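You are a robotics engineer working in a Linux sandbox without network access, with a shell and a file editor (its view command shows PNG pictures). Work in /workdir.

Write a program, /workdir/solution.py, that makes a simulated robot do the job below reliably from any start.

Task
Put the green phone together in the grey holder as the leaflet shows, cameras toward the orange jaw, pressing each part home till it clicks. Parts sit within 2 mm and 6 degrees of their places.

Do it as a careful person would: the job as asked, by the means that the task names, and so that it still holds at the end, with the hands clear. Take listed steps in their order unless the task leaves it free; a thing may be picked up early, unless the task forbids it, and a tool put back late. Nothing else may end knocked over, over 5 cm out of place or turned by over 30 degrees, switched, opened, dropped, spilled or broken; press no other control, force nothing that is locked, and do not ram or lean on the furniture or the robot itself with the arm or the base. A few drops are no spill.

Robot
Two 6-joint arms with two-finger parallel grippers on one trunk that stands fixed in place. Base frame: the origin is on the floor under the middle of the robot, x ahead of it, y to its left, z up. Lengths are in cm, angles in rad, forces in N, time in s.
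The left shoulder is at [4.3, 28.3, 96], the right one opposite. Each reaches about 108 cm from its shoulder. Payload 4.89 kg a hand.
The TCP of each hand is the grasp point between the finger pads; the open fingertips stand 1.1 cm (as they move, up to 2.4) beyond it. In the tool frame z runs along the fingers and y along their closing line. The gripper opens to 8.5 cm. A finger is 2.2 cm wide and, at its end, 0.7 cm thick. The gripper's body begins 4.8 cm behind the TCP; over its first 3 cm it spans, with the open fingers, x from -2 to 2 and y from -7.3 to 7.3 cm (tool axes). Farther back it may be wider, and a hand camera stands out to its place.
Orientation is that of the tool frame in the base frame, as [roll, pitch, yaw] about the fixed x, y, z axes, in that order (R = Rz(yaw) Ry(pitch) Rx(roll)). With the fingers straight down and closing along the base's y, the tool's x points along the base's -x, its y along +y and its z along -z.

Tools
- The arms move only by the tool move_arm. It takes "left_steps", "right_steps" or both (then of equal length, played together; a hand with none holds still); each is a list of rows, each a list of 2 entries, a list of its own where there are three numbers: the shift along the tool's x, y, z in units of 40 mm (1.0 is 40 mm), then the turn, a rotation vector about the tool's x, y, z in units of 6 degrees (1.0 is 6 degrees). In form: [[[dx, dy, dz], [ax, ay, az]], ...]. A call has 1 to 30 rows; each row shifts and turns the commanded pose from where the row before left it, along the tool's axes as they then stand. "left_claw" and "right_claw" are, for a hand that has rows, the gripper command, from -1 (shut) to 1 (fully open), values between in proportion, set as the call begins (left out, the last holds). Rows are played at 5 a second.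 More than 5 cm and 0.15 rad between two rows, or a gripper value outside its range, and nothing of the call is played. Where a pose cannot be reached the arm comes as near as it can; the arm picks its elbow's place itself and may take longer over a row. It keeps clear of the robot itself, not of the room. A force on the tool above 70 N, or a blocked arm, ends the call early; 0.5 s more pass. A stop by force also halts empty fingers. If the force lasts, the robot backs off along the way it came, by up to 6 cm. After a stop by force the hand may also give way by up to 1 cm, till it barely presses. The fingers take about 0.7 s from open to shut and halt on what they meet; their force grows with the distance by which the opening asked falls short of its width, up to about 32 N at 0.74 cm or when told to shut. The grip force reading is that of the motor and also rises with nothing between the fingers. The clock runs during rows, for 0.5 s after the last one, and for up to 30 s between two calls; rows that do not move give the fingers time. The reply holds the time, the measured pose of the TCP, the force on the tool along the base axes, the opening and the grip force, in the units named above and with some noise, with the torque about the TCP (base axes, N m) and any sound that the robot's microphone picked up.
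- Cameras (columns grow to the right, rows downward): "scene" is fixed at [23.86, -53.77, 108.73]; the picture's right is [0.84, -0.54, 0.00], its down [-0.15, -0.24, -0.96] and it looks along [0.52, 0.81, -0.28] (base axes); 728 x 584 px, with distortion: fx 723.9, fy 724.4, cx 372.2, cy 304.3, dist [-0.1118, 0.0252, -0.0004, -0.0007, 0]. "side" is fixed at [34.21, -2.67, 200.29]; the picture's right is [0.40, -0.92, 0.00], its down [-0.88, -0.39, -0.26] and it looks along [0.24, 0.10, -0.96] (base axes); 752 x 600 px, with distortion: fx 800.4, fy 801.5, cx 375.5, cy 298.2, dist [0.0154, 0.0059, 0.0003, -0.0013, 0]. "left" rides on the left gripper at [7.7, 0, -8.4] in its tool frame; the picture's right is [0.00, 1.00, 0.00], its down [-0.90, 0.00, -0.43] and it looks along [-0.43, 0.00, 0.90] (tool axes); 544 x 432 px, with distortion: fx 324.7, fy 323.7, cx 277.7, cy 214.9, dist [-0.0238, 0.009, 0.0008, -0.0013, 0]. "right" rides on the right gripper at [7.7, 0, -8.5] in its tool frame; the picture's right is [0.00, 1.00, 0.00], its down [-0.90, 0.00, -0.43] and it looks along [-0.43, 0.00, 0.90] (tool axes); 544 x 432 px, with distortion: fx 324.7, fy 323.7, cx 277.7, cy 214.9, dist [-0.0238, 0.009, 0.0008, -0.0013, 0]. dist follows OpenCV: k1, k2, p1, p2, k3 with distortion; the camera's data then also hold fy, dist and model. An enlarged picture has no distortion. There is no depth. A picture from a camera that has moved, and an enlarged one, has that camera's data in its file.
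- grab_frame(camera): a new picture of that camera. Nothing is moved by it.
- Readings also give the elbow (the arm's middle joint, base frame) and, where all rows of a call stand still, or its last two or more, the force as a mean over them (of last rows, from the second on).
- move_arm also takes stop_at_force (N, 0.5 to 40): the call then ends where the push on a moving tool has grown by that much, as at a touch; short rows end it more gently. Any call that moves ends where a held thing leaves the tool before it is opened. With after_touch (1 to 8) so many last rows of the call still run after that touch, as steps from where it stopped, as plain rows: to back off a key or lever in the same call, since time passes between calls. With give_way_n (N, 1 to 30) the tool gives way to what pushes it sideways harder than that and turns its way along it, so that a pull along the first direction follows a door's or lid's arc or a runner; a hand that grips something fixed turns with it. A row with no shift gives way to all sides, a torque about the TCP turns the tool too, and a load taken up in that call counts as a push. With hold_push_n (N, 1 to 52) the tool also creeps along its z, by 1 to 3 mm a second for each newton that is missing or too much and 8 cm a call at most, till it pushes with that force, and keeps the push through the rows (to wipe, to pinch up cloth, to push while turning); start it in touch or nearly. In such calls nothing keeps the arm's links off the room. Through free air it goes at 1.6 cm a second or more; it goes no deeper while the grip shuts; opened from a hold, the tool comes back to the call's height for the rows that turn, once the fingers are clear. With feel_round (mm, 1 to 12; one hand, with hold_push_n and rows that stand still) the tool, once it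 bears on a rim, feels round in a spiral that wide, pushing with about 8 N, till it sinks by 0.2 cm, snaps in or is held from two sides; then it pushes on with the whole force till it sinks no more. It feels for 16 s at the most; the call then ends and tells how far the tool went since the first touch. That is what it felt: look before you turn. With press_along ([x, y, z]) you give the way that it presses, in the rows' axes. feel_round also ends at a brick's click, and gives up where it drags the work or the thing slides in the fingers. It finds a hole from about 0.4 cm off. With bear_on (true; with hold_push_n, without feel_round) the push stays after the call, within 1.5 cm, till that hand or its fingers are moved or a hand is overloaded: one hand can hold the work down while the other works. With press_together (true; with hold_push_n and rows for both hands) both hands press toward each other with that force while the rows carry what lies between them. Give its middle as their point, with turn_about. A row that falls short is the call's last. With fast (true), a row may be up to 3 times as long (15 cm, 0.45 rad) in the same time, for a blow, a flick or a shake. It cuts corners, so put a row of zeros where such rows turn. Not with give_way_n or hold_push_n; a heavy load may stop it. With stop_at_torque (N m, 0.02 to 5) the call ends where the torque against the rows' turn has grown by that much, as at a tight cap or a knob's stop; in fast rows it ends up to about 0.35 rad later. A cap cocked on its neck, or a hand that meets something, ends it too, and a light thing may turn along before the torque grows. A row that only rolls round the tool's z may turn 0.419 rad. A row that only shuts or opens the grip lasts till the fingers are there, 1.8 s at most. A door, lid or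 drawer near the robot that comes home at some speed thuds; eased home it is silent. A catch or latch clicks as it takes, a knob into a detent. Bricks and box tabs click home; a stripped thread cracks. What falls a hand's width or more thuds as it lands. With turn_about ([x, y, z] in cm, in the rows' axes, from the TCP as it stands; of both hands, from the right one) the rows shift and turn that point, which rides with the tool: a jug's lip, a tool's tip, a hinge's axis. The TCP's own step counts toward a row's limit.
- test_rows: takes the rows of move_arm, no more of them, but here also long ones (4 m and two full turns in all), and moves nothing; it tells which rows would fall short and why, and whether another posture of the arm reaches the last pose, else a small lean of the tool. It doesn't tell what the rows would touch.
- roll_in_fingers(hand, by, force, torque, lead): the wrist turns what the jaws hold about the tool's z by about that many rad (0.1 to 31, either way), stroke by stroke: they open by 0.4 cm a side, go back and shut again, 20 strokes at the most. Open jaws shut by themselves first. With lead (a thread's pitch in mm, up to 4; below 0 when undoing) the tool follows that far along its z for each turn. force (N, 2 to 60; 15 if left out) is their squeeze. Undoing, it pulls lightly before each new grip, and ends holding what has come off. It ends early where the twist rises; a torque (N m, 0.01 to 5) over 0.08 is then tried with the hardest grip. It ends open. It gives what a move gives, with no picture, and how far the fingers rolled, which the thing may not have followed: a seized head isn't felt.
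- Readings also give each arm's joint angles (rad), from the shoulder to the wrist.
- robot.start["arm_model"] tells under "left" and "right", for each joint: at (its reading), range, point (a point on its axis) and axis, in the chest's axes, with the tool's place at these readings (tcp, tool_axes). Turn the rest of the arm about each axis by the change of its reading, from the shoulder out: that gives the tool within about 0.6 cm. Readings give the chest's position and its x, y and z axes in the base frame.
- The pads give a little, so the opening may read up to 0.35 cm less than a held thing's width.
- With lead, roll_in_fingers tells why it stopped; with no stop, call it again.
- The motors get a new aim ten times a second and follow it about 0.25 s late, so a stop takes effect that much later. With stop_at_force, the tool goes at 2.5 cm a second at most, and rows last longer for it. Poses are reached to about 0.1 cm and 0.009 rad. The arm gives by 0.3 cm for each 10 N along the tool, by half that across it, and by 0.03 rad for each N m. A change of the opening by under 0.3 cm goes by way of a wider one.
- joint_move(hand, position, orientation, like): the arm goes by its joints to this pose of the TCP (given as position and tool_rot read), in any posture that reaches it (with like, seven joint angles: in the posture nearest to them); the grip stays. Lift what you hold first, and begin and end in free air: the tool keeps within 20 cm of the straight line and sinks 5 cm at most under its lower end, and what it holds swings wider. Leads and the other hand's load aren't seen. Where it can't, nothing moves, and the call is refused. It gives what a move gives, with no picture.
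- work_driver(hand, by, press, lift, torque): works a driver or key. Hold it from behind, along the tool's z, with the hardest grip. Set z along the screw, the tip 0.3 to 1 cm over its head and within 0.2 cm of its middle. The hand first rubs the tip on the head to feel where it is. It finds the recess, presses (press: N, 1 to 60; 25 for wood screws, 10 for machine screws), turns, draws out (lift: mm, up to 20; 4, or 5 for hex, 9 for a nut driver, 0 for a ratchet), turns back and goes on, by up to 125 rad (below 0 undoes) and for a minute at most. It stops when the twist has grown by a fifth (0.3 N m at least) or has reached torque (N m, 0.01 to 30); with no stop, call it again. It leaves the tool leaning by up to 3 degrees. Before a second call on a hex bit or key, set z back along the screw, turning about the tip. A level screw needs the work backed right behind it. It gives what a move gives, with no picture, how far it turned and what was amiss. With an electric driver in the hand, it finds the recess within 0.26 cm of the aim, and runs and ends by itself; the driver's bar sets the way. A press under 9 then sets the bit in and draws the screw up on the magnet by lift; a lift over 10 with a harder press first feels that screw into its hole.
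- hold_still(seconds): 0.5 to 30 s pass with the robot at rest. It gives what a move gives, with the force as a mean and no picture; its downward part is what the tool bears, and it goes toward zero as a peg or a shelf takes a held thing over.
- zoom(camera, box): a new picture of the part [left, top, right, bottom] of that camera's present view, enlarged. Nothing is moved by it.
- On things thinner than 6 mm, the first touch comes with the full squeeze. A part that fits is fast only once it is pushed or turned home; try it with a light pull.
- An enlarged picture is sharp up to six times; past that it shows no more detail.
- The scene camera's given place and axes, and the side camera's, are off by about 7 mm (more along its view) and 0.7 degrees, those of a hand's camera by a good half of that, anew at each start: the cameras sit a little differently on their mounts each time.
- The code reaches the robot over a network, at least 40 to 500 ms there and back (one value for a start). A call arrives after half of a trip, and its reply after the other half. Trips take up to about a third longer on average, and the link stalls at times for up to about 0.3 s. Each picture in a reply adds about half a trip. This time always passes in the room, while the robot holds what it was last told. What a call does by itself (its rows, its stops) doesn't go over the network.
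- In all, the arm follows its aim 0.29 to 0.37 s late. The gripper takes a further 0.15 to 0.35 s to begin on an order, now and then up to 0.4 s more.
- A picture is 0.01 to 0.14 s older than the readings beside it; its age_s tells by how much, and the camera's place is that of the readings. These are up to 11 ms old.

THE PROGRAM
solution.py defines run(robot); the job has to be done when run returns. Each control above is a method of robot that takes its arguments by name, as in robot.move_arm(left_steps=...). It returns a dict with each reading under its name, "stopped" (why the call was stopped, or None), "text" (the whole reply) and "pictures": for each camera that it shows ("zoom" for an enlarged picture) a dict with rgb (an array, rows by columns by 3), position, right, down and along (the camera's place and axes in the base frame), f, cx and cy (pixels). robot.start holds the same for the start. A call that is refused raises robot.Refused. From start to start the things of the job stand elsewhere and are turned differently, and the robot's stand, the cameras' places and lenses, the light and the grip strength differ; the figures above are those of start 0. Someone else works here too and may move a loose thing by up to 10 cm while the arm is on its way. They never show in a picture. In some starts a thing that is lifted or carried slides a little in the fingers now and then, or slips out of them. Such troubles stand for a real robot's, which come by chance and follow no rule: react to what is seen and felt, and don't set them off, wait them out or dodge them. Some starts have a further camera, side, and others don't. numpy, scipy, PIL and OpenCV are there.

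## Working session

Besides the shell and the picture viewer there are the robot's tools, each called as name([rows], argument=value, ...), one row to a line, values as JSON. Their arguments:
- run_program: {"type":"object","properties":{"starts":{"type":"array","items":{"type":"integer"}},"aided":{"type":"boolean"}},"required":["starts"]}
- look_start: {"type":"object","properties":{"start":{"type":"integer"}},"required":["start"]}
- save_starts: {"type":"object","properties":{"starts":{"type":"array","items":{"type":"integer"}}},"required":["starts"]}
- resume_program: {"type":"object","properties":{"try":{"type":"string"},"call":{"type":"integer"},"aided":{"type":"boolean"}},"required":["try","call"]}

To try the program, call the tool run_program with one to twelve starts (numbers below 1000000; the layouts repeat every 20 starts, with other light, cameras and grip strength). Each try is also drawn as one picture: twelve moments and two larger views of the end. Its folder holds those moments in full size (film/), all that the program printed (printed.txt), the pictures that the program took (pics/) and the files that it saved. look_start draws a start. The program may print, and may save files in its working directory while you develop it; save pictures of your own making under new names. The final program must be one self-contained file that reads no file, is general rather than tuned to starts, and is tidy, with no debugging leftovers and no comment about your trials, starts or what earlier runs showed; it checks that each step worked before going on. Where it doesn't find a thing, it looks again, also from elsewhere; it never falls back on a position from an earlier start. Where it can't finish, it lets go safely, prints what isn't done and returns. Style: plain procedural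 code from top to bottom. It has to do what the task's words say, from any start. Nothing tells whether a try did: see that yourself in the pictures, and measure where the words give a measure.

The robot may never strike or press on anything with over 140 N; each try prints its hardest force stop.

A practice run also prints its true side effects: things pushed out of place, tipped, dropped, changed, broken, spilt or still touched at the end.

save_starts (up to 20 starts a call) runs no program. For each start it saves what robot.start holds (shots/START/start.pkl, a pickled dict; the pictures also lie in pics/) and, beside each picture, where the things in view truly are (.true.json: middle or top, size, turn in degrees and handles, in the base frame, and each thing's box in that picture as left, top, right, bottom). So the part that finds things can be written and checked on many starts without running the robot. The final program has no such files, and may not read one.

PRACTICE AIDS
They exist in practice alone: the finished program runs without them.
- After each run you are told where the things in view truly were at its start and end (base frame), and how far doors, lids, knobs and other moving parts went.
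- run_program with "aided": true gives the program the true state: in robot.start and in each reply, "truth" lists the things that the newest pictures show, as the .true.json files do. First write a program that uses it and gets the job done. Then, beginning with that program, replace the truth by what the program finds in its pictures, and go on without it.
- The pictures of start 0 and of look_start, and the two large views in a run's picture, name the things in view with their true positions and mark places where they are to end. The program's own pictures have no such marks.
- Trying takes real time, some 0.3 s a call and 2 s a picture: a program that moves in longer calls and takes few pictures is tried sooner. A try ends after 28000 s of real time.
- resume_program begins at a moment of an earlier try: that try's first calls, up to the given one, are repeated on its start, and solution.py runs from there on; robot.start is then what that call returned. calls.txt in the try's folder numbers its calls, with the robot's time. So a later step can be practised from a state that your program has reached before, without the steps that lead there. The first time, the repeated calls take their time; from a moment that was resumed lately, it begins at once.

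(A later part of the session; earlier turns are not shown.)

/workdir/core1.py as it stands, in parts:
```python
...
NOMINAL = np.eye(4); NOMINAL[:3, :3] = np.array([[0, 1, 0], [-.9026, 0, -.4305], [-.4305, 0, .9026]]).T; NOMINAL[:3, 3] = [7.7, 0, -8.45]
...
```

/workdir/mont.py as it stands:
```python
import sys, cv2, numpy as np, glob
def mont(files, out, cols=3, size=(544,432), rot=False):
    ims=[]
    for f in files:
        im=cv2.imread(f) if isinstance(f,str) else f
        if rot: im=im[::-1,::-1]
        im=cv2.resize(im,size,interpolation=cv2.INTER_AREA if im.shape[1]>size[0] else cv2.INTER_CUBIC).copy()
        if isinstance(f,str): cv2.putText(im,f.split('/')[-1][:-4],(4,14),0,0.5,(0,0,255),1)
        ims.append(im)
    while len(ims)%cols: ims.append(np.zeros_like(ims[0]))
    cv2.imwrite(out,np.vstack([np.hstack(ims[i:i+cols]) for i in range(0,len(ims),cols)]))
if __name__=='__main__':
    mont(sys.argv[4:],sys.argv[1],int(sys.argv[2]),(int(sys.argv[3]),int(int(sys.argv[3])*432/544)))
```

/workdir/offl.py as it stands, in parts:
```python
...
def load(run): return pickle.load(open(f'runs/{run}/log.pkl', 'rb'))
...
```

View /workdir/my/m1.png

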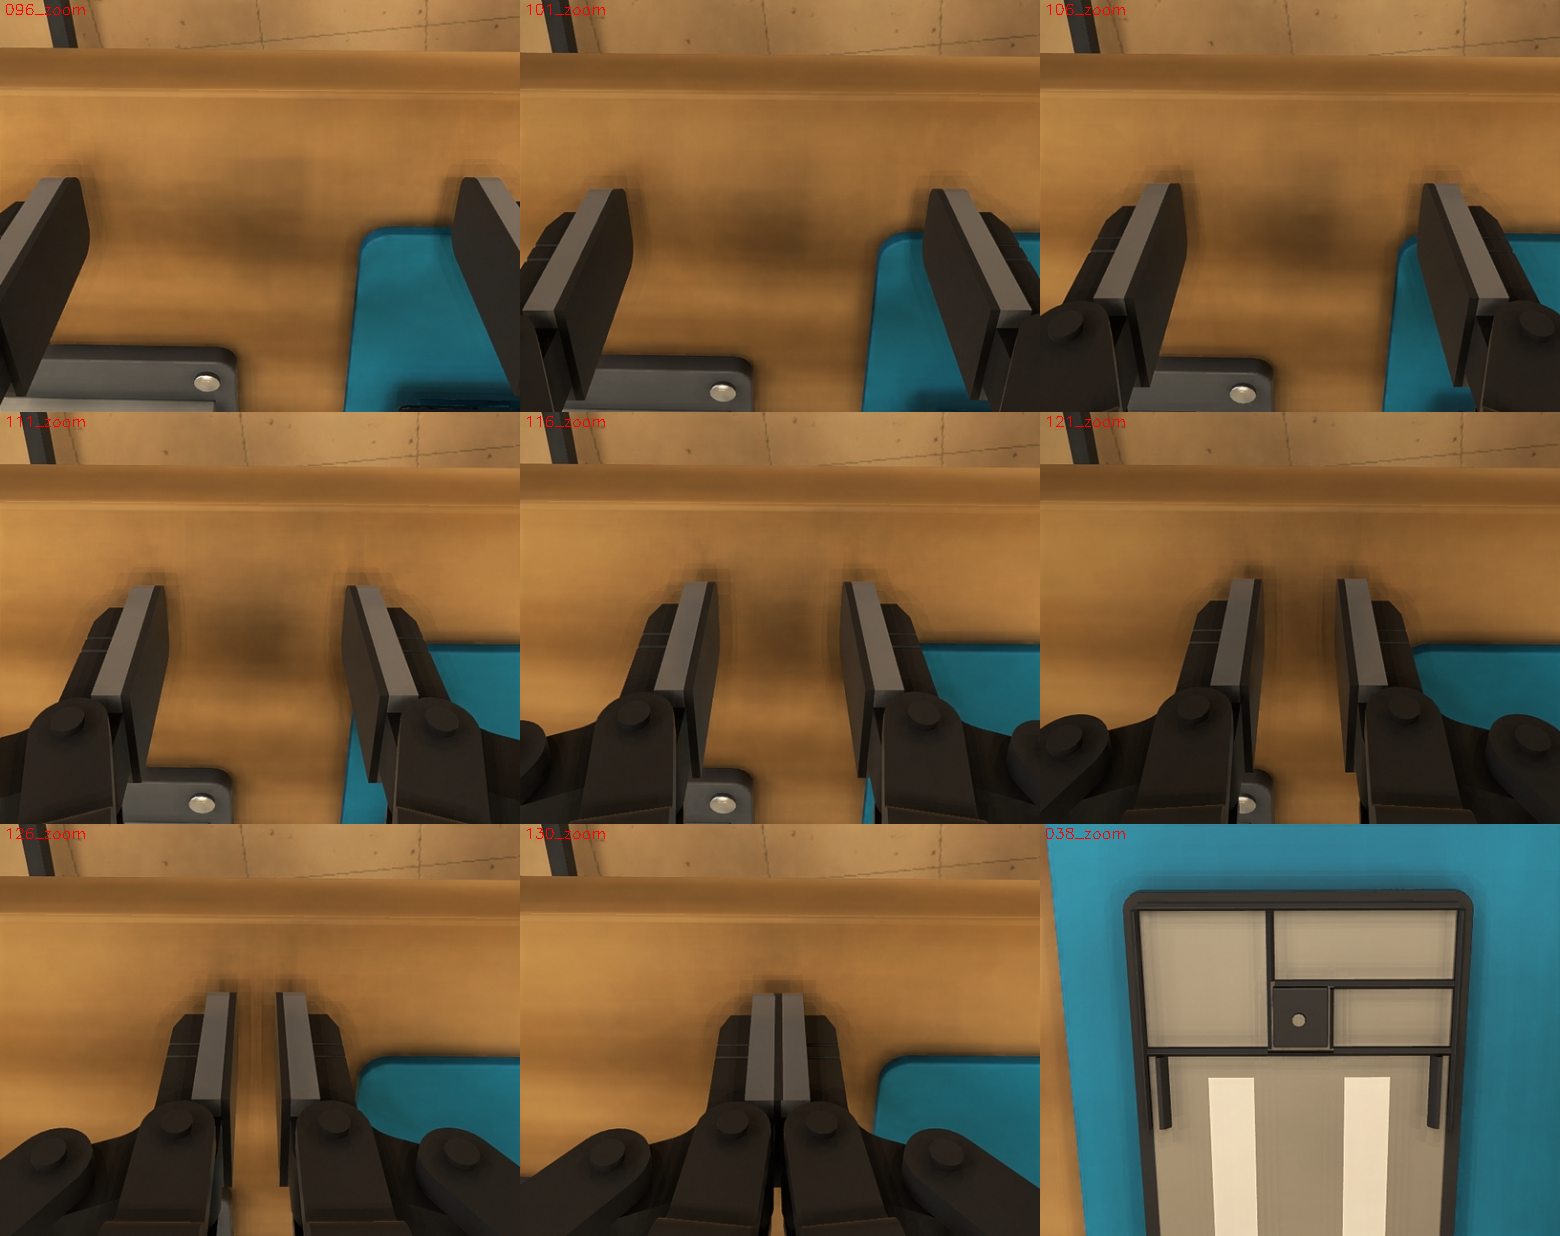

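```bash
cd /workdir && cat exp3.py; cat runs/006_start1/printed.txt | cut -c1-150 | head -70; cat exp2.py; sed -n 1,45p runs/005_start1/printed.txt | cut -c1-150
```

```text
def run(robot):
    init(robot)
    T = {t['name']: t for t in robot.start['truth']}
    F = np.array(T['bare phone frame']['centre'])
    h = 'left'
    A = F + [2.5, 0, 0]
    P = aim(A, DOWN, 15.5)
    P[2] = 80
    go(robot, h, P + [0, 0, 5], DOWN, claw=0.5)
    steps = [[0,0,0]]*2 + [[.02,0,0]]*8 + [[-.02,0,0]]*4 + [[0,.02,0]]*8 + [[0,-.02,0]]*4 + [[0,0,-.03]]*6 + [[0,0,.3],[0,0,-.3],[0,0,.3],[0,0,-.3],[0,0,1],[0,0,-1],[.5,0,0],[-.5,0,0],[0,.5,0],[0,-.5,0]]
    for d in steps:
        P = P + d
        go(robot, h, P, DOWN, still=2, quiet=True)
        zoom_at(robot, h, A, 5, 'step'); LOG[-1]['cmd'] = P.copy()
    for d in ([0,0,10],[10,0,5],[0,10,5],[-10,0,5],[0,-10,5]):
        go(robot, h, P + d, DOWN, quiet=True); go(robot, h, P, DOWN, still=2, quiet=True)
        zoom_at(robot, h, A, 5, 'step'); LOG[-1]['cmd'] = P.copy()
        S['r'] = robot.hold_still(seconds=1)
        zoom_at(robot, h, A, 5, 'step'); LOG[-1]['cmd'] = P.copy()
    dump()
go l [71.61 12.   85.  ] at [71.72 11.98 84.95] err [ 0.11 -0.02 -0.05] [ 0.0006 -0.     -0.0004] t 2.7 F [-0.5, 0.3, -0.3] open 6.43 0.0 None 
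def run(robot):
    init(robot)
    T = {t['name']: t for t in robot.start['truth']}
    F = np.array(T['bare phone frame']['centre'])
    h = 'left'
    P = np.array([66., -4., 90])
    go(robot, 'right', [55, -40, 100], DOWN)
    go(robot, h, P, DOWN)
    for i in range(3): go(robot, h, P, DOWN, still=0)
    for d in ([0.03,0,0],[0.03,0,0],[0.03,0,0],[-0.03,0,0],[-0.03,0,0],[-0.03,0,0],[0,0.03,0],[0,0.03,0],[0,0.03,0],[0,-0.03,0],[0,-0.03,0],[0,-0.03,0],[0,0,-0.03],[0,0,-0.03],[0,0,-0.03],[0,0,0.03],[0,0,0.03],[0,0,-1],[0,0,-1],[0,0,-1],[0,0,3],[1,0,0],[-1,0,0],[0,1,0],[0,-1,0]):
        P = P + d
        go(robot, h, P, DOWN)
    # views of the frame
    for yaw, pitch, roll in ((0,0,0),(0,25,0),(45,0,0),(85,0,0),(-45,0,0),(-85,0,0),(0,-20,0),(0,15,25),(0,15,-25)):
        R = rz(yaw) @ ry(pitch) @ rx(roll) @ DOWN
        go(robot, h, aim(F, R, 21), R, still=3)
        for dx in (-4, 4): zoom_at(robot, h, F + [dx, 0, 0], 9, 'frame')
    H = np.array([68.3, -3.0, 76])
    for yaw, pitch, roll in ((0,0,0),(0,25,0),(60,0,0),(-60,0,0),(0,-20,0),(0,15,25),(0,15,-25)):
        R = rz(yaw) @ ry(pitch) @ rx(roll) @ DOWN
        go(robot, h, aim(H, R, 22), R, still=3)
        for dx in (-7, 7): zoom_at(robot, h, H + [dx, 0, 0], 11, 'holder')
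    # fingertips on the table
    go(robot, h, [54, 5, 85], DOWN)
    for c in (1, 0.6, 0.3, 0, -0.3, -0.6, -0.8, -1):
        go(robot, h, [54, 5, 77.2], DOWN, claw=c, still=5)
        zoom_at(robot, h, [54, 5, 75.2], 12, 'fingers')
        r = go(robot, h, [54, 5, 74.5], DOWN, step=0.1, still=0, stop_at_force=3)
        r = robot.hold_still(seconds=0.5); print('   hold', c, r[h+'_opening'], r[h+'_position'], r[h+'_wrist_force'])
    print(r['text'])
    go(robot, h, [54, 5, 85], DOWN)
    dump()
go r [ 55. -40. 100.] at [ 54.83 -40.14  99.88] err [-0.17 -0.14 -0.12] [-0.0016 -0.002   0.0006] t 1.6 F [0.2, -0.1, 0.1] open 8.53 0.1 None 
go l [66. -4. 90.] at [66.03 -4.   89.93] err [ 0.03  0.   -0.07] [ 0.0006 -0.     -0.0004] t 4.7 F [-0.9, 0.0, -0.3] open 8.53 0.0 None 
go l [66. -4. 90.] at [66.04 -3.97 89.93] err [ 0.04  0.03 -0.07] [ 0.0006 -0.     -0.0004] t 5.6 F [0.0, 0.0, -0.1] open 8.53 0.0 None 
go l [66. -4. 90.] at [66.03 -3.98 89.93] err [ 0.03  0.02 -0.07] [ 0.0006 -0.     -0.0004] t 6.5 F [0.5, 1.1, -0.3] open 8.53 0.0 None 
go l [66. -4. 90.] at [66.03 -3.98 89.93] err [ 0.03  0.02 -0.07] [ 0.0006 -0.     -0.0004] t 7.4 F [-0.1, -0.8, -0.1] open 8.53 0.2 None 
go l [66.03 -4.   90.  ] at [66.03 -3.98 89.93] err [ 0.    0.02 -0.07] [ 0.0006 -0.     -0.0004] t 8.6 F [-0.5, 0.4, 0.1] open 8.53 0.1 None 
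go l [66.06 -4.   90.  ] at [66.03 -4.01 90.03] err [-0.03 -0.01  0.03] [ 0.0006 -0.     -0.0004] t 9.7 F [-0.9, 0.2, -1.1] open 8.53 0.0 None 
go l [66.09 -4.   90.  ] at [66.05 -3.99 89.93] err [-0.04  0.01 -0.07] [ 0.0006 -0.     -0.0004] t 10.8 F [-0.3, -0.4, 0.6] open 8.53 0.0 None 
go l [66.06 -4.   90.  ] at [66.05 -3.99 89.93] err [-0.01  0.01 -0.07] [ 0.0006 -0.     -0.0004] t 11.8 F [0.1, 0.1, 0.2] open 8.53 0.1 None 
go l [66.03 -4.   90.  ] at [66.03 -4.01 90.04] err [ 0.   -0.01  0.04] [ 0.0006 -0.     -0.0004] t 12.9 F [0.0, -0.6, 0.2] open 8.53 0.2 None 
go l [66. -4. 90.] at [66.03 -4.01 90.04] err [ 0.03 -0.01  0.04] [ 0.0006 -0.     -0.0004] t 14.0 F [0.4, -0.3, 0.3] open 8.53 0.1 None 
go l [66.   -3.97 90.  ] at [66.03 -4.01 90.04] err [ 0.03 -0.04  0.04] [ 0.0006 -0.     -0.0004] t 15.1 F [0.6, 0.3, -0.3] open 8.53 0.1 None 
go l [66.   -3.94 90.  ] at [66.08 -3.89 90.05] err [0.08 0.05 0.05] [ 0.0006 -0.     -0.0004] t 16.2 F [-0.4, 0.5, -0.1] open 8.53 0.1 None 
go l [66.   -3.91 90.  ] at [66.08 -3.9  90.05] err [0.08 0.01 0.05] [ 0.0006 -0.     -0.0004] t 17.2 F [-0.1, 0.3, 1.1] open 8.53 0.0 None 
go l [66.   -3.94 90.  ] at [66.08 -3.9  90.05] err [0.08 0.04 0.05] [ 0.0006 -0.     -0.0004] t 18.4 F [-0.9, 0.6, 0.6] open 8.53 0.1 None 
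go l [66.   -3.97 90.  ] at [66.08 -3.9  90.05] err [0.08 0.07 0.05] [ 0.0006 -0.     -0.0004] t 19.4 F [-0.4, -0.2, 0.2] open 8.53 0.1 None 
go l [66. -4. 90.] at [66.04 -4.01 89.92] err [ 0.04 -0.01 -0.08] [ 0.0006 -0.     -0.0004] t 20.5 F [0.8, -0.4, 0.0] open 8.53 0.0 None 
go l [66.   -4.   89.97] at [66.04 -4.   89.92] err [ 0.04  0.   -0.05] [ 0.0006 -0.     -0.0004] t 21.6 F [-0.8, 1.1, 0.5] open 8.53 0.2 None 
go l [66.   -4.   89.94] at [66.04 -4.   89.92] err [ 0.04  0.   -0.02] [ 0.0006 -0.     -0.0004] t 22.7 F [-0.1, -0.8, 0.0] open 8.53 0.0 None 
go l [66.   -4.   89.91] at [66.04 -4.01 89.92] err [ 0.04 -0.01  0.01] [ 0.0006 -0.     -0.0004] t 23.8 F [0.6, 0.4, 0.6] open 8.53 0.0 None 
go l [66.   -4.   89.94] at [66.04 -4.01 89.92] err [ 0.04 -0.01 -0.02] [ 0.0006 -0.     -0.0004] t 24.9 F [-0.2, -0.2, 0.7] open 8.53 0.0 None 
go l [66.   -4.   89.97] at [66.04 -4.01 89.92] err [ 0.04 -0.01 -0.05] [ 0.0006 -0.     -0.0004] t 26.0 F [-0.2, 0.9, 0.2] open 8.53 0.0 None 
go l [66.   -4.   88.97] at [66.15 -3.94 88.99] err [0.15 0.06 0.02] [ 0.0006 -0.     -0.0004] t 27.1 F [0.9, 0.1, 0.6] open 8.53 0.0 None 
go l [66.   -4.   87.97] at [66.15 -3.95 88.06] err [0.15 0.05 0.09] [ 0.0006 -0.     -0.0004] t 28.1 F [0.6, -0.3, 0.1] open 8.53 0.0 None 
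go l [66.   -4.   86.97] at [66.03 -3.9  87.03] err [0.03 0.1  0.06] [ 0.0006 -0.     -0.0004] t 29.2 F [1.6, 0.5, 0.1] open 8.53 0.1 None 
go l [66.   -4.   89.97] at [66.07 -3.83 90.13] err [0.07 0.17 0.16] [ 0.0006 -0.     -0.0004] t 30.3 F [0.4, -0.1, 0.7] open 8.53 0.1 None 
go l [67.   -4.   89.97] at [67.04 -3.84 90.06] err [0.04 0.16 0.09] [ 0.0006 -0.     -0.0004] t 31.4 F [-0.4, -0.2, 0.4] open 8.53 0.0 None 
go l [66.   -4.   89.97] at [66.1  -3.9  90.08] err [0.1  0.1  0.11] [ 0.0006 -0.     -0.0004] t 32.5 F [0.2, -0.5, -0.3] open 8.53 0.1 None 
go l [66.   -3.   89.97] at [66.08 -2.94 89.97] err [0.08 0.06 0.  ] [ 0.0006 -0.     -0.0004] t 33.6 F [-0.3, -0.5, -0.2] open 8.53 0.1 None 
go l [66.   -4.   89.97] at [66.03 -3.93 90.01] err [0.03 0.07 0.04] [ 0.0006 -0.     -0.0004] t 34.6 F [0.3, 0.3, 0.0] open 8.53 0.0 None 
go l [66.74 12.   86.04] at [66.47 12.08 86.23] err [-0.266  0.08   0.188] [ 0.0006 -0.     -0.0004] t 37.1 F [0.3, 0.2, 0.3] open 8.53 0.1 None 
go l [71.32 12.   85.63] at [71.26 12.12 85.72] err [-0.059  0.12   0.089] [-0.0033 -0.0013 -0.0021] t 39.4 F [0.7, 0.0, 0.5] open 8.53 0.0 None 
go l [67.14 11.04 86.04] at [67.15 11.15 86.09] err [0.014 0.114 0.048] [ 0.0025 -0.0003 -0.0038] t 42.2 F [0.0, -0.6, 0.4] open 8.53 0.1 None 
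go l [67.98 10.64 86.04] at [67.96 10.63 86.09] err [-0.021 -0.012  0.048] [0.0023 0.0034 0.0001] t 44.8 F [0.2, -0.2, 0.5] open 8.53 0.1 None 
go l [67.14 12.96 86.04] at [67.12 13.08 86.08] err [-0.016  0.116  0.038] [-0.0025 -0.0003 -0.0002] t 49.9 F [0.4, -0.3, 0.4] open 8.53 0.1 None 
go l [67.98 13.36 86.04] at [67.98 13.43 86.08] err [-0.001  0.072  0.038] [-0.0043  0.0032 -0.0001] t 52.5 F [0.7, 1.0, 0.0] open 8.53 0.1 None 
go l [63.21 12.   84.94] at [63.21 12.03 85.05] err [-0.003  0.03   0.11 ] [ 0.0006 -0.0029  0.0018] t 56.4 F [0.7, 0.6, -0.2] open 8.53 0.0 None 
go l [69.26  7.54 85.08] at [69.23  7.68 85.13] err [-0.026  0.135  0.048] [ 0.0012 -0.0038  0.0001] t 59.0 F [0.2, 0.2, 0.3] open 8.53 0.1 None 
go l [69.26 16.46 85.08] at [69.2  16.53 85.1 ] err [-0.056  0.075  0.018] [-0.0022 -0.0038  0.0042] t 61.9 F [-0.9, -0.5, 0.5] open 8.53 0.0 None 
go l [66.5  -3.   87.44] at [66.48 -3.09 87.5 ] err [-0.025 -0.09   0.056] [ 0.0016 -0.     -0.0016] t 64.8 F [-0.1, 0.8, 0.2] open 8.53 0.0 None 
go l [71.51 -3.   87.13] at [71.49 -2.89 87.14] err [-0.019  0.11   0.01 ] [-0.0005  0.0017 -0.0013] t 67.0 F [-0.6, -0.4, 0.0] open 8.53 0.0 None 
go l [67.4  -4.55 87.44] at [67.31 -4.47 87.47] err [-0.092  0.085  0.026] [-0.0011 -0.0058 -0.0016] t 70.4 F [0.2, 0.3, -1.0] open 8.53 0.0 None 
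go l [67.4  -1.45 87.44] at [67.45 -1.4  87.38] err [ 0.048  0.045 -0.064] [-0.0018  0.0031  0.0016] t 75.2 F [-0.2, -0.6, -0.9] open 8.53 0.0 None 
go l [62.7  -3.   86.14] at [62.72 -2.98 86.14] err [0.021 0.02  0.   ] [ 0.0015  0.0001 -0.001 ] t 78.5 F [0.1, 0.0, -0.1] open 8.53 0.0 None 
go l [69.25 -7.84 86.48] at [68.82 -7.57 86.51] err [-0.43   0.266  0.027] [-0.0183 -0.0277 -0.002 ] t 80.8 F [0.2, 0.9, -0.6] open 8.53 0.0 None 
```

```bash
cd /workdir && python -c "
from offl import *
L=load('006_start1')
for l in L:
    r=l['read']; p=l['pic']
    R=np.c_[p['right'],p['down'],p['along']]
    print(np.round(l['cmd'],2), np.round(np.array(r['left_position'])-l['cmd'],2), r['left_tool_rot'], np.round(Rotation.from_matrix(R@(np.diag([-1.,1,-1])@NOMINAL[:3,:3]).T).as_rotvec()*1000,2), r['left_joint angles'])
"; python -c "
import pickle
s=pickle.load(open('/workdir/shots/1/start.pkl','rb'))
print(s['arm_model']['left']); print(s['text'])"
```

```text
[71.61 12.   80.  ] [0.05 0.01 0.03] [3.141, 0.0, -3.142] [-0.58 -0.    0.97] [0.241, 0.752, 0.0, 1.44, 2.19, 1.571, 0.241]
[71.61 12.   80.  ] [0.05 0.   0.04] [3.141, 0.0, -3.142] [-0.58 -0.    0.97] [0.241, 0.752, 0.0, 1.44, 2.19, 1.571, 0.241]
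[71.63 12.   80.  ] [0.03 0.01 0.04] [3.141, 0.0, -3.142] [-0.68  0.    0.95] [0.241, 0.752, 0.0, 1.44, 2.19, 1.571, 0.241]
[71.65 12.   80.  ] [0.01 0.01 0.04] [3.141, 0.0, -3.142] [-0.63 -0.    0.97] [0.241, 0.752, 0.0, 1.44, 2.19, 1.571, 0.241]
[71.67 12.   80.  ] [-0.01  0.01  0.04] [3.141, 0.0, -3.142] [-0.63 -0.    0.97] [0.241, 0.752, 0.0, 1.44, 2.19, 1.571, 0.241]
[71.69 12.   80.  ] [-0.03  0.01  0.04] [3.141, 0.0, -3.142] [-0.58 -0.    0.97] [0.241, 0.752, 0.0, 1.44, 2.19, 1.571, 0.241]
[71.71 12.   80.  ] [-0.05  0.01  0.04] [3.141, 0.0, -3.142] [-0.58 -0.    0.97] [0.241, 0.752, 0.0, 1.44, 2.19, 1.571, 0.241]
[71.73 12.   80.  ] [-0.   -0.01 -0.05] [3.141, 0.0, -3.142] [-0.73  0.22  0.69] [0.241, 0.756, 0.0, 1.436, 2.19, 1.571, 0.241]
[71.75 12.   80.  ] [0.01 0.   0.05] [3.141, 0.0, -3.142] [-0.8   0.04  0.77] [0.241, 0.754, 0.0, 1.436, 2.189, 1.571, 0.241]
[71.77 12.   80.  ] [-0.02  0.    0.05] [3.141, 0.0, -3.142] [-0.8   0.13  0.77] [0.241, 0.754, 0.0, 1.436, 2.189, 1.571, 0.241]
[71.75 12.   80.  ] [-0.    0.    0.05] [3.141, 0.0, -3.142] [-0.8   0.13  0.77] [0.241, 0.754, 0.0, 1.436, 2.189, 1.571, 0.241]
[71.73 12.   80.  ] [0.02 0.   0.05] [3.141, 0.0, -3.142] [-0.7   0.13  0.79] [0.241, 0.754, 0.0, 1.436, 2.189, 1.571, 0.241]
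[71.71 12.   80.  ] [0.04 0.   0.05] [3.141, 0.0, -3.142] [-0.7   0.13  0.79] [0.241, 0.754, 0.0, 1.436, 2.189, 1.571, 0.241]
[71.69 12.   80.  ] [0.06 0.   0.05] [3.141, 0.0, -3.142] [-0.7   0.13  0.79] [0.241, 0.754, 0.0, 1.436, 2.189, 1.571, 0.241]
[71.69 12.02 80.  ] [-0.02  0.01 -0.03] [3.141, 0.0, -3.142] [-0.51 -0.22  0.83] [0.241, 0.752, 0.0, 1.44, 2.192, 1.571, 0.241]
[71.69 12.04 80.  ] [-0.02 -0.01 -0.03] [3.141, 0.0, -3.142] [-0.51 -0.13  0.83] [0.241, 0.752, 0.0, 1.44, 2.192, 1.571, 0.241]
[71.69 12.06 80.  ] [-0.02 -0.03 -0.03] [3.141, 0.0, -3.142] [-0.51 -0.13  0.83] [0.241, 0.752, 0.0, 1.44, 2.192, 1.571, 0.241]
[71.69 12.08 80.  ] [-0.02 -0.05 -0.03] [3.141, 0.0, -3.142] [-0.51 -0.13  0.83] [0.241, 0.752, 0.0, 1.44, 2.192, 1.571, 0.241]
[71.69 12.1  80.  ] [0.07 0.01 0.07] [3.141, 0.0, -3.142] [-0.89  0.22  0.86] [0.241, 0.754, 0.0, 1.436, 2.19, 1.571, 0.241]
[71.69 12.12 80.  ] [-0.01  0.    0.06] [3.141, 0.0, -3.142] [-0.79 -0.45  0.93] [0.241, 0.75, 0.0, 1.44, 2.192, 1.571, 0.241]
[71.69 12.14 80.  ] [ 0.06 -0.07  0.04] [3.141, 0.0, -3.142] [-0.79 -0.13  0.93] [0.241, 0.754, 0.0, 1.436, 2.19, 1.571, 0.241]
[71.69 12.16 80.  ] [ 0.06 -0.09  0.05] [3.141, 0.0, -3.142] [-0.89 -0.13  0.91] [0.241, 0.754, 0.0, 1.436, 2.19, 1.571, 0.241]
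[71.69 12.14 80.  ] [ 0.06 -0.07  0.05] [3.141, 0.0, -3.142] [-0.79 -0.13  0.93] [0.241, 0.754, 0.0, 1.436, 2.19, 1.571, 0.241]
[71.69 12.12 80.  ] [0.02 0.08 0.06] [3.141, 0.0, -3.142] [-0.7  -0.18  0.79] [0.239, 0.75, 0.0, 1.44, 2.192, 1.571, 0.239]
[71.69 12.1  80.  ] [0.02 0.1  0.06] [3.141, 0.0, -3.142] [-0.7  -0.09  0.74] [0.239, 0.75, 0.0, 1.44, 2.192, 1.571, 0.239]
[71.69 12.08 80.  ] [-0.02  0.02  0.05] [3.141, 0.0, -3.142] [-0.7  -0.22  1.21] [0.241, 0.75, 0.0, 1.44, 2.192, 1.571, 0.241]
[71.69 12.08 79.97] [-0.02  0.02  0.09] [3.141, 0.0, -3.142] [-0.7  -0.22  1.21] [0.241, 0.75, 0.0, 1.44, 2.192, 1.571, 0.241]
[71.69 12.08 79.94] [0.08 0.   0.01] [3.141, 0.0, -3.142] [-0.72 -0.09  1.12] [0.241, 0.754, 0.0, 1.436, 2.192, 1.571, 0.241]
[71.69 12.08 79.91] [0.08 0.   0.04] [3.141, 0.0, -3.142] [-0.67 -0.09  1.12] [0.241, 0.754, 0.0, 1.436, 2.192, 1.571, 0.241]
[71.69 12.08 79.88] [0.08 0.   0.07] [3.141, 0.0, -3.142] [-0.67 -0.09  1.12] [0.241, 0.754, 0.0, 1.436, 2.192, 1.571, 0.241]
[71.69 12.08 79.85] [ 0.1   0.02 -0.01] [3.141, 0.0, -3.142] [-0.22  0.09  1.21] [0.241, 0.756, 0.0, 1.438, 2.194, 1.571, 0.241]
[71.69 12.08 79.82] [-0.04  0.02  0.04] [3.141, 0.0, -3.142] [-0.53  0.13  0.92] [0.241, 0.754, 0.0, 1.442, 2.196, 1.571, 0.241]
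[71.69 12.08 80.12] [-0.03  0.05  0.03] [3.141, 0.0, -3.142] [-0.68 -0.04  0.9 ] [0.241, 0.75, 0.0, 1.44, 2.19, 1.571, 0.241]
[71.69 12.08 79.82] [-0.01  0.04  0.02] [3.141, 0.0, -3.142] [-0.49 -0.    0.78] [0.241, 0.754, 0.0, 1.442, 2.196, 1.571, 0.239]
[71.69 12.08 80.12] [-0.04 -0.07  0.04] [3.141, 0.0, -3.142] [-0.41  0.    1.11] [0.241, 0.75, 0.0, 1.44, 2.189, 1.571, 0.241]
[71.69 12.08 79.82] [-0.03 -0.07  0.01] [3.141, 0.0, -3.142] [-0.91 -0.13  1.  ] [0.241, 0.754, 0.0, 1.442, 2.196, 1.571, 0.241]
[71.69 12.08 80.82] [-0.09 -0.06 -0.01] [3.141, 0.0, -3.142] [-0.47 -0.09  0.69] [0.241, 0.74, 0.0, 1.436, 2.176, 1.571, 0.241]
[71.69 12.08 79.82] [-0.09 -0.06  0.01] [3.141, 0.0, -3.142] [-0.7   0.    0.79] [0.241, 0.754, 0.0, 1.442, 2.196, 1.571, 0.241]
[72.19 12.08 79.82] [-0.03 -0.03 -0.08] [3.141, 0.0, -3.142] [-0.68 -0.58  0.69] [0.239, 0.764, 0.0, 1.424, 2.189, 1.571, 0.239]
[71.69 12.08 79.82] [-0.08  0.02  0.01] [3.141, 0.0, -3.142] [-0.82 -0.22  1.02] [0.241, 0.754, 0.0, 1.443, 2.196, 1.571, 0.241]
[71.69 12.58 79.82] [-0.06 -0.07  0.02] [3.141, 0.0, -3.142] [-0.72 -0.36  1.04] [0.236, 0.75, 0.0, 1.449, 2.199, 1.571, 0.236]
[71.69 12.08 79.82] [-0.08 -0.01 -0.02] [3.141, 0.0, -3.142] [-0.58 -0.22  0.71] [0.241, 0.754, 0.0, 1.442, 2.196, 1.571, 0.241]
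[71.69 12.08 79.82] [-0.01 -0.03  0.04] [3.141, 0.0, -3.142] [-0.58 -0.22  0.71] [0.241, 0.754, 0.0, 1.44, 2.194, 1.571, 0.241]
[71.69 12.08 79.82] [-0.01 -0.03  0.06] [3.141, 0.0, -3.142] [-0.63 -0.31  0.69] [0.241, 0.754, 0.0, 1.44, 2.194, 1.571, 0.241]
[71.69 12.08 79.82] [-0.09  0.03  0.01] [3.141, 0.0, -3.142] [-0.7  -0.54  0.79] [0.241, 0.752, 0.0, 1.443, 2.197, 1.571, 0.241]
[71.69 12.08 79.82] [-0.08  0.03  0.01] [3.141, 0.0, -3.142] [-0.61 -0.31  0.81] [0.241, 0.754, 0.0, 1.443, 2.197, 1.571, 0.241]
[71.69 12.08 79.82] [ 0.09  0.11 -0.07] [3.141, 0.0, -3.142] [-0.42  0.13  0.9 ] [0.239, 0.757, 0.0, 1.44, 2.196, 1.571, 0.239]
[71.69 12.08 79.82] [ 0.09  0.12 -0.07] [3.141, 0.0, -3.142] [-0.53 -0.09  1.14] [0.239, 0.757, 0.0, 1.44, 2.197, 1.571, 0.239]
[71.69 12.08 79.82] [-0.    0.09  0.11] [3.141, 0.0, -3.142] [-0.56 -0.    0.83] [0.239, 0.752, 0.0, 1.442, 2.194, 1.571, 0.239]
[71.69 12.08 79.82] [-0.01  0.09  0.12] [3.141, 0.0, -3.142] [-0.56 -0.22  0.83] [0.239, 0.752, 0.0, 1.442, 2.194, 1.571, 0.239]
[71.69 12.08 79.82] [0.02 0.12 0.01] [3.141, 0.0, -3.142] [-0.86 -0.22  0.79] [0.239, 0.754, 0.0, 1.44, 2.196, 1.571, 0.239]
[71.69 12.08 79.82] [0.02 0.12 0.  ] [3.141, 0.0, -3.142] [-0.77 -0.09  0.86] [0.239, 0.754, 0.0, 1.44, 2.196, 1.571, 0.239]
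{'at': [0.10978, 0.31032, 0.0, 1.3844, 1.69454, 1.5708, 0.10961], 'range': [[-2.96706, 2.96706], [-1.65806, 1.95477], [0.0, 0.0], [0.03491, 2.86234], [-1.15192, 4.76475], [-2.96706, 2.96706], [-3.05433, 3.05433]], 'point': [[6.0, 42.0, 0.0], [4.49, 28.28, 0.0], [4.49, 28.28, 0.0], [18.82, 39.88, 40.47], [57.49, 35.62, 35.63], [56.09, 22.99, 35.63], [66.03, 21.9, 25.63]], 'axis': [[0.0, 0.0, -1.0], [0.1096, 0.994, 0.0], [0.0, 0.0, 0.0], [0.1096, 0.994, 0.0], [-0.1096, -0.994, 0.0], [0.994, -0.1096, 0.0], [0.0, 0.0, 1.0]], 'slides': [False, False, False, False, False, False, False], 'tcp': [66.03, 21.9, 11.42], 'tool_axes': [[-1.0, 0.0002, 0.0], [0.0002, 1.0, 0.0], [0.0, 0.0, -1.0]]}
time: 0.0
left_position: [66.04, 21.89, 107.44]
left_tool_rot: [3.141, 0.0, -3.142]
left_wrist_force: [-0.4, -0.2, -0.8]
left_ft_torque: [0.02, -0.01, 0.0]
left_opening: 8.53
left_grasp_force: 0.2
left_joint angles: [0.11, 0.311, 0.0, 1.384, 1.695, 1.571, 0.11]
left_elbow: [18.91, 40.13, 136.17]
right_position: [62.61, -36.69, 101.77]
right_tool_rot: [-3.138, 0.002, -3.141]
right_wrist_force: [-0.5, 0.0, 0.4]
right_ft_torque: [-0.01, 0.0, 0.02]
right_opening: 8.53
right_grasp_force: 0.1
right_joint angles: [-0.143, 0.187, 0.0, 1.691, 1.878, 1.573, -0.143]
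right_elbow: [14.14, -42.4, 137.81]
chest position: [-0.0, -0.01, 96.0]
chest axes: [[1.0, -0.0002, 0.0], [0.0002, 1.0, 0.0], [0.0, 0.0, 1.0]]
```

```bash
cd /workdir && cat > lib2.py <<'EOF'
import numpy as np, cv2, pickle, time
from scipy.spatial.transform import Rotation
np.set_printoptions(suppress=True, linewidth=200, precision=3)
inv = np.linalg.inv
def placed(position=(0, 0, 0), yaw=0.0, pitch=0.0, roll=0.0):
    T = np.eye(4)
    T[:3, :3] = Rotation.from_euler('xyz', [roll, pitch, yaw], degrees=True).as_matrix()
    T[:3, 3] = position
    return T
def apply(T, P): return np.asarray(P, float) @ T[:3, :3].T + T[:3, 3]
def lifted(T, dz):
    T = T.copy(); T[2, 3] += dz; return T
DOWN = np.diag([-1., 1., -1., 1.])
NOMINAL = np.eye(4); NOMINAL[:3, :3] = np.array([[0, 1, 0], [-.9026, 0, -.4305], [-.4305, 0, .9026]]).T; NOMINAL[:3, 3] = [7.7, 0, -8.45]
ZERO = [[0, 0, 0], [0, 0, 0]]
LOG = []
def tip(w): return 2.43 - 5.7 * (1 - np.sqrt(1 - ((w - 1.16) / 11.4) ** 2))
def claw_for(w): return float(np.clip(w / 4.26 - 1, -1, 1))
def note(hand, r):
    s = hand['side']
    hand['pose'] = np.eye(4); hand['pose'][:3, :3] = Rotation.from_euler('xyz', r[s + '_tool_rot']).as_matrix(); hand['pose'][:3, 3] = r[s + '_position']
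    hand['opening'] = r[s + '_opening']; hand['force'] = np.array(r.get(s + '_mean force', r[s + '_wrist_force'])); hand['reply'] = r
def make_hand(robot, side):
    h = dict(robot=robot, side=side); note(h, robot.start); h['aim'] = h['pose'].copy(); return h
KNOWN = None
def say(hand, tag, goal=None):
    r = hand['reply']; s = hand['side']
    extra = [l for l in r['text'].split('\n') if not l.startswith(('left_', 'right_', 'time', 'chest', 'truth'))]
    print(tag, s[0], 't', r['time'], 'at', hand['pose'][:3, 3], '' if goal is None else 'err %s' % (hand['pose'][:3, 3] - goal[:3, 3]).round(2), 'F', hand['force'], 'M', r[s + '_ft_torque'], 'w', hand['opening'], r[s + '_grasp_force'], r['stopped'] or '', ' | '.join(extra)[:400])
def move(hand, goal, width=None, stride=4.0, still=0, tag=None, **kw):
    start = hand['aim']; s = hand['side']
    turn = Rotation.from_matrix(start[:3, :3].T @ goal[:3, :3]).as_rotvec(); shift = goal[:3, 3] - start[:3, 3]
    n = max(1, int(np.ceil(max(np.linalg.norm(shift) / stride, np.linalg.norm(turn) / .14))))
    rows = [[((start[:3, :3] @ Rotation.from_rotvec(turn * i / n).as_matrix()).T @ shift / n / 4).tolist(), (turn / n / np.radians(6)).tolist()] for i in range(n)] + [ZERO] * still
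    a = {s + '_steps': rows}
    if width is not None: a[s + '_claw'] = claw_for(width)
    r = hand['robot'].move_arm(**a, **kw); note(hand, r)
    hand['aim'] = goal.copy()
    if r['stopped'] or 'hold_push_n' in kw: hand['aim'][:3, 3] = hand['pose'][:3, 3]
    if tag: say(hand, tag, goal)
    return r
def grip(hand, width, tag=None, still=0): return move(hand, hand['aim'], width, tag=tag, still=still)
def settle(hand, goal, tol=.035, tries=6, tag=None):
    for i in range(tries):
        e = goal[:3, 3] - hand['pose'][:3, 3]
        if abs(e[:2]).max() < tol and abs(e[2]) < .07: break
        T = hand['aim'].copy(); T[:3, 3] += e * .8; move(hand, T)
    if tag: say(hand, tag + ' (%d)' % i, goal)
def snap(hand, P, size, tag):
    d = apply(inv(hand['pose'] @ NOMINAL), P); u, v = np.array([277.7, 214.9]) + 324.7 * d[:2] / d[2]
    w = min(max(92, size * 324.7 / d[2]), 543); hh = w * 432 / 544
    l = np.clip(u - w / 2, 0, 544 - w); t = np.clip(v - hh / 2, 0, 432 - hh)
    z = hand['robot'].zoom(camera=hand['side'], box=[int(l), int(t), int(l + w), int(t + hh)])
    LOG.append(dict(tag=tag, pic=z['pictures']['zoom'], read={k: v for k, v in hand['reply'].items() if k not in ('pictures', 'truth')}, hand=hand['side'], truth=z.get('truth')))
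def scene_snap(robot, P, size, tag, cam={}):
    if not cam: cam.update((robot.start['pictures'] if 'scene' in robot.start['pictures'] else robot.grab_frame(camera='scene')['pictures'])['scene'])
    d = np.array(P) - cam['position']; z = d @ cam['along']; u, v = cam['cx'] + cam['f'] * (d @ cam['right']) / z, cam['cy'] + cam['f'] * (d @ cam['down']) / z
    w = max(122, size * cam['f'] / z); hh = w * .8
    z = robot.zoom(camera='scene', box=[int(u - w / 2), int(v - hh / 2), int(u + w / 2), int(v + hh / 2)])
    LOG.append(dict(tag=tag, pic=z['pictures']['zoom'], hand='scene', truth=z.get('truth')))
def truth(name):
    for t in LOG[-1]['truth'] or []:
        if t['name'] == name: print('   truth', {k: v for k, v in t.items() if k != 'box'})
def dump(): pickle.dump(LOG, open('log.pkl', 'wb'))
EOF
cat > exp5.py <<'EOF'
def run(robot):
    L, R = make_hand(robot, 'left'), make_hand(robot, 'right')
    move(R, placed([50, -40, 100]) @ DOWN)
    F = placed([68.08, 12.03, 75.2], .28); H = placed([70.0, -.015, 76.0], .08)
    G = placed([0, 0, tip(5.8) - .15]) @ DOWN
    move(L, lifted(F @ G, 3), 7, still=1); move(L, F @ G, still=1, tag='down'); settle(L, F @ G, tag='settled')
    grip(L, 0, 'shut'); grip(L, 0, 'shut', still=2)
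    snap(L, F[:3, 3], 15, 'held on post')
    move(L, lifted(F @ G, 3), still=2, tag='up'); snap(L, apply(L['pose'], [0, 0, 2]), 15, 'held'); truth('bare phone frame')
    move(L, lifted(H @ G, 2.2), still=1); move(L, lifted(H @ G, .5), still=1); settle(L, lifted(H @ G, .5), tag='above')
    snap(L, apply(L['pose'], [0, 0, 2]), 18, 'above holder'); scene_snap(robot, H[:3, 3], 16, 'above')
    for i in range(14):
        move(L, lifted(L['aim'], -.1), still=2, tag='step')
        if L['force'][2] > 25: break
    snap(L, apply(L['pose'], [0, 0, 2]), 18, 'in holder'); truth('bare phone frame')
    for i in range(14):
        move(L, lifted(L['aim'], .1), still=2, tag='back')
        if L['force'][2] < -3 or L['pose'][2, 3] > (H @ G)[2, 3] + .15: break
    print(L['reply']['text'])
    move(L, lifted(L['aim'], -.2), stride=.1, stop_at_force=4, tag='again')
    grip(L, 7, 'open'); move(L, lifted(H @ G, 6), still=2); snap(L, H[:3, 3], 18, 'done'); truth('bare phone frame')
    move(L, placed([55, 30, 95]) @ DOWN); move(L, placed([45, 42, 100]) @ DOWN)
    move(R, placed([60, -14, 85]) @ DOWN, still=2)
    dump()
EOF
cat lib2.py exp5.py > solution.py
```

```text
(no output)
```

run_program(starts=[1], aided=true)

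```text
start 1: the program ran to its end; ended at 63 s after 52 calls; force stops 0; side effects: none; picture: runs/008_start1/film.png
truly, at the start (base frame, cm): bare phone frame middle [68.1, 12.0, 75.5], turned -90.0 degrees; main board middle [62.9, -13.8, 75.4], turned -92.0 degrees; main camera middle [73.9, -13.4, 75.5], turned -92.0 degrees; earpiece middle [68.3, -23.8, 75.4], turned -92.0 degrees; wide camera middle [68.5, -18.4, 75.5], turned -92.0 degrees; usb board middle [73.5, -24.0, 75.4], turned -92.0 degrees; vibration motor middle [73.7, -18.6, 75.4], turned -92.0 degrees; loudspeaker middle [68.7, -13.2, 75.5], turned -92.0 degrees; slim battery middle [75.4, 20.5, 75.4], turned -90.0 degrees; board cover middle [62.6, -21.8, 75.3], turned -92.0 degrees; port cover middle [57.6, -18.0, 75.3], turned -92.0 degrees; green back shell middle [62.4, 20.4, 75.0], turned -90.0 degrees; small parts mat middle [65.9, -18.3, 74.6], turned -92.0 degrees; large parts mat middle [68.1, 16.2, 74.6], turned -90.0 degrees; red tape gun middle [72.4, 40.4, 76.9], turned 10.0 degrees; green phone leaflet middle [90.8, 4.2, 88.5], turned -86.0 degrees
truly, at the end (base frame, cm): bare phone frame middle [70.0, 0.0, 76.3], turned -90.0 degrees; main board middle [62.9, -13.8, 75.4], turned -92.0 degrees; main camera middle [73.9, -13.4, 75.5], turned -92.0 degrees; earpiece middle [68.3, -23.8, 75.4], turned -92.0 degrees; wide camera middle [68.5, -18.4, 75.5], turned -92.0 degrees; usb board middle [73.5, -24.0, 75.4], turned -92.0 degrees; vibration motor middle [73.7, -18.6, 75.4], turned -92.0 degrees; loudspeaker middle [68.7, -13.2, 75.5], turned -92.0 degrees; slim battery middle [75.4, 20.5, 75.4], turned -90.0 degrees; board cover middle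 [62.6, -21.8, 75.3], turned -92.0 degrees; port cover middle [57.6, -18.0, 75.3], turned -92.0 degrees; green back shell middle [62.4, 20.4, 75.0], turned -90.0 degrees; small parts mat middle [65.9, -18.3, 74.6], turned -92.0 degrees; large parts mat middle [68.1, 16.2, 74.6], turned -90.0 degrees; green phone leaflet middle [90.8, 4.2, 88.5], turned -86.0 degrees; brown return carton right bottom flap middle [61.3, 60.0, 74.4], turned to -0.0 degrees (shut 90.0, open 0.0)
truly, parts that move: brown return carton right bottom flap turns from 90 (shut) to 0 (open) degrees: -0 at the start, -0 to -0 on the way, -0 at the end; brown return carton back bottom flap turns from 90 (shut) to 0 (open) degrees: 0 at the start, 0 to 0 on the way, 0 at the end
3.4  left joints allow a turn about the tool's z of: [3.316, -2.618]
back l t 44.8 at [69.96 -0.01 77.78] err [-0.01  0.1   0.26] F [-1.37  0.66  6.77] M [0.09, -0.03, 0.01] w 5.79 43.3  left joints allow a turn about the tool's z of: [3.316, -2.618]
back l t 46.0 at [69.96 -0.01 77.78] err [-0.01  0.1   0.16] F [-0.52  3.06  5.13] M [0.05, 0.0, -0.03] w 5.79 43.9  left joints allow a turn about the tool's z of: [3.316, -2.618]
back l t 47.3 at [69.96 -0.01 77.78] err [-0.01  0.1   0.06] F [0.62 2.51 1.31] M [0.0, -0.03, -0.03] w 5.79 43.8  left joints allow a turn about the tool's z of: [3.316, -2.618]
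back l t 48.6 at [69.96 -0.01 77.78] err [-0.01  0.1  -0.04] F [0.4  2.77 0.98] M [0.07, -0.04, -0.02] w 5.79 44.0  left joints allow a turn about the tool's z of: [3.316, -2.618]
back l t 49.9 at [69.96 -0.01 77.78] err [-0.01  0.1  -0.14] F [ 1.31  2.25 -1.19] M [0.02, -0.04, -0.01] w 5.79 43.7  left joints allow a turn about the tool's z of: [3.316, -2.618]
back l t 51.2 at [69.96 -0.01 77.78] err [-0.01  0.1  -0.24] F [ 1.61  2.15 -3.24] M [0.0, -0.1, -0.01] w 5.79 43.4  left joints allow a turn about the tool's z of: [3.316, -2.618]
time: 51.2
left_position: [69.96, -0.01, 77.78]
left_tool_rot: [3.138, 0.004, 3.141]
left_wrist_force: [2.3, 2.6, -4.0]
left_mean force: [1.61, 2.15, -3.24]
left_ft_torque: [0.0, -0.1, -0.01]
left_opening: 5.79
left_grasp_force: 43.4
left_joint angles: [0.407, 0.871, 0.0, 1.278, 2.15, 1.576, 0.407]
left_elbow: [35.63, 28.55, 123.78]
right_position: [49.98, -40.01, 99.78]
right_tool_rot: [3.14, -0.002, 3.142]
right_wrist_force: [0.0, 0.1, 1.1]
right_mean force: [-0.11, 0.23, 0.09]
right_ft_torque: [0.03, 0.04, -0.01]
right_opening: 8.53
right_grasp_force: 0.1
right_joint angles: [-0.265, -0.108, 0.0, 2.051, 1.941, 1.569, -0.265]
right_elbow: [1.86, -40.01, 138.37]
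left joints allow a turn about the tool's z of: [3.316, -2.618]
chest position: [0.01, -0.01, 96.0]
chest axes: [[1.0, 0.0, -0.0001], [0.0, 1.0, 0.0], [0.0001, 0.0, 1.0]]
again l t 52.5 at [69.96 -0.01 77.78] err [-0.01  0.1  -0.04] F [0.1 2.5 1. ] M [0.02, -0.06, -0.01] w 5.79 43.7  left joints allow a turn about the tool's z of: [3.316, -2.618]
open l t 54.4 at [69.96 -0.13 77.78] err [-0.01 -0.02 -0.04] F [0.14 0.61 0.17] M [-0.02, 0.01, 0.01] w 6.93 0.1  left joints allow a turn about the tool's z of: [3.316, -2.618]
   truth {'name': 'bare phone frame', 'centre': [70.0, 0.0, 76.3], 'size': [5.8, 13.0, 0.6], 'yaw': -90.0, 'tilt': 0, 'foot_top_z': [76.0, 76.6]}
```

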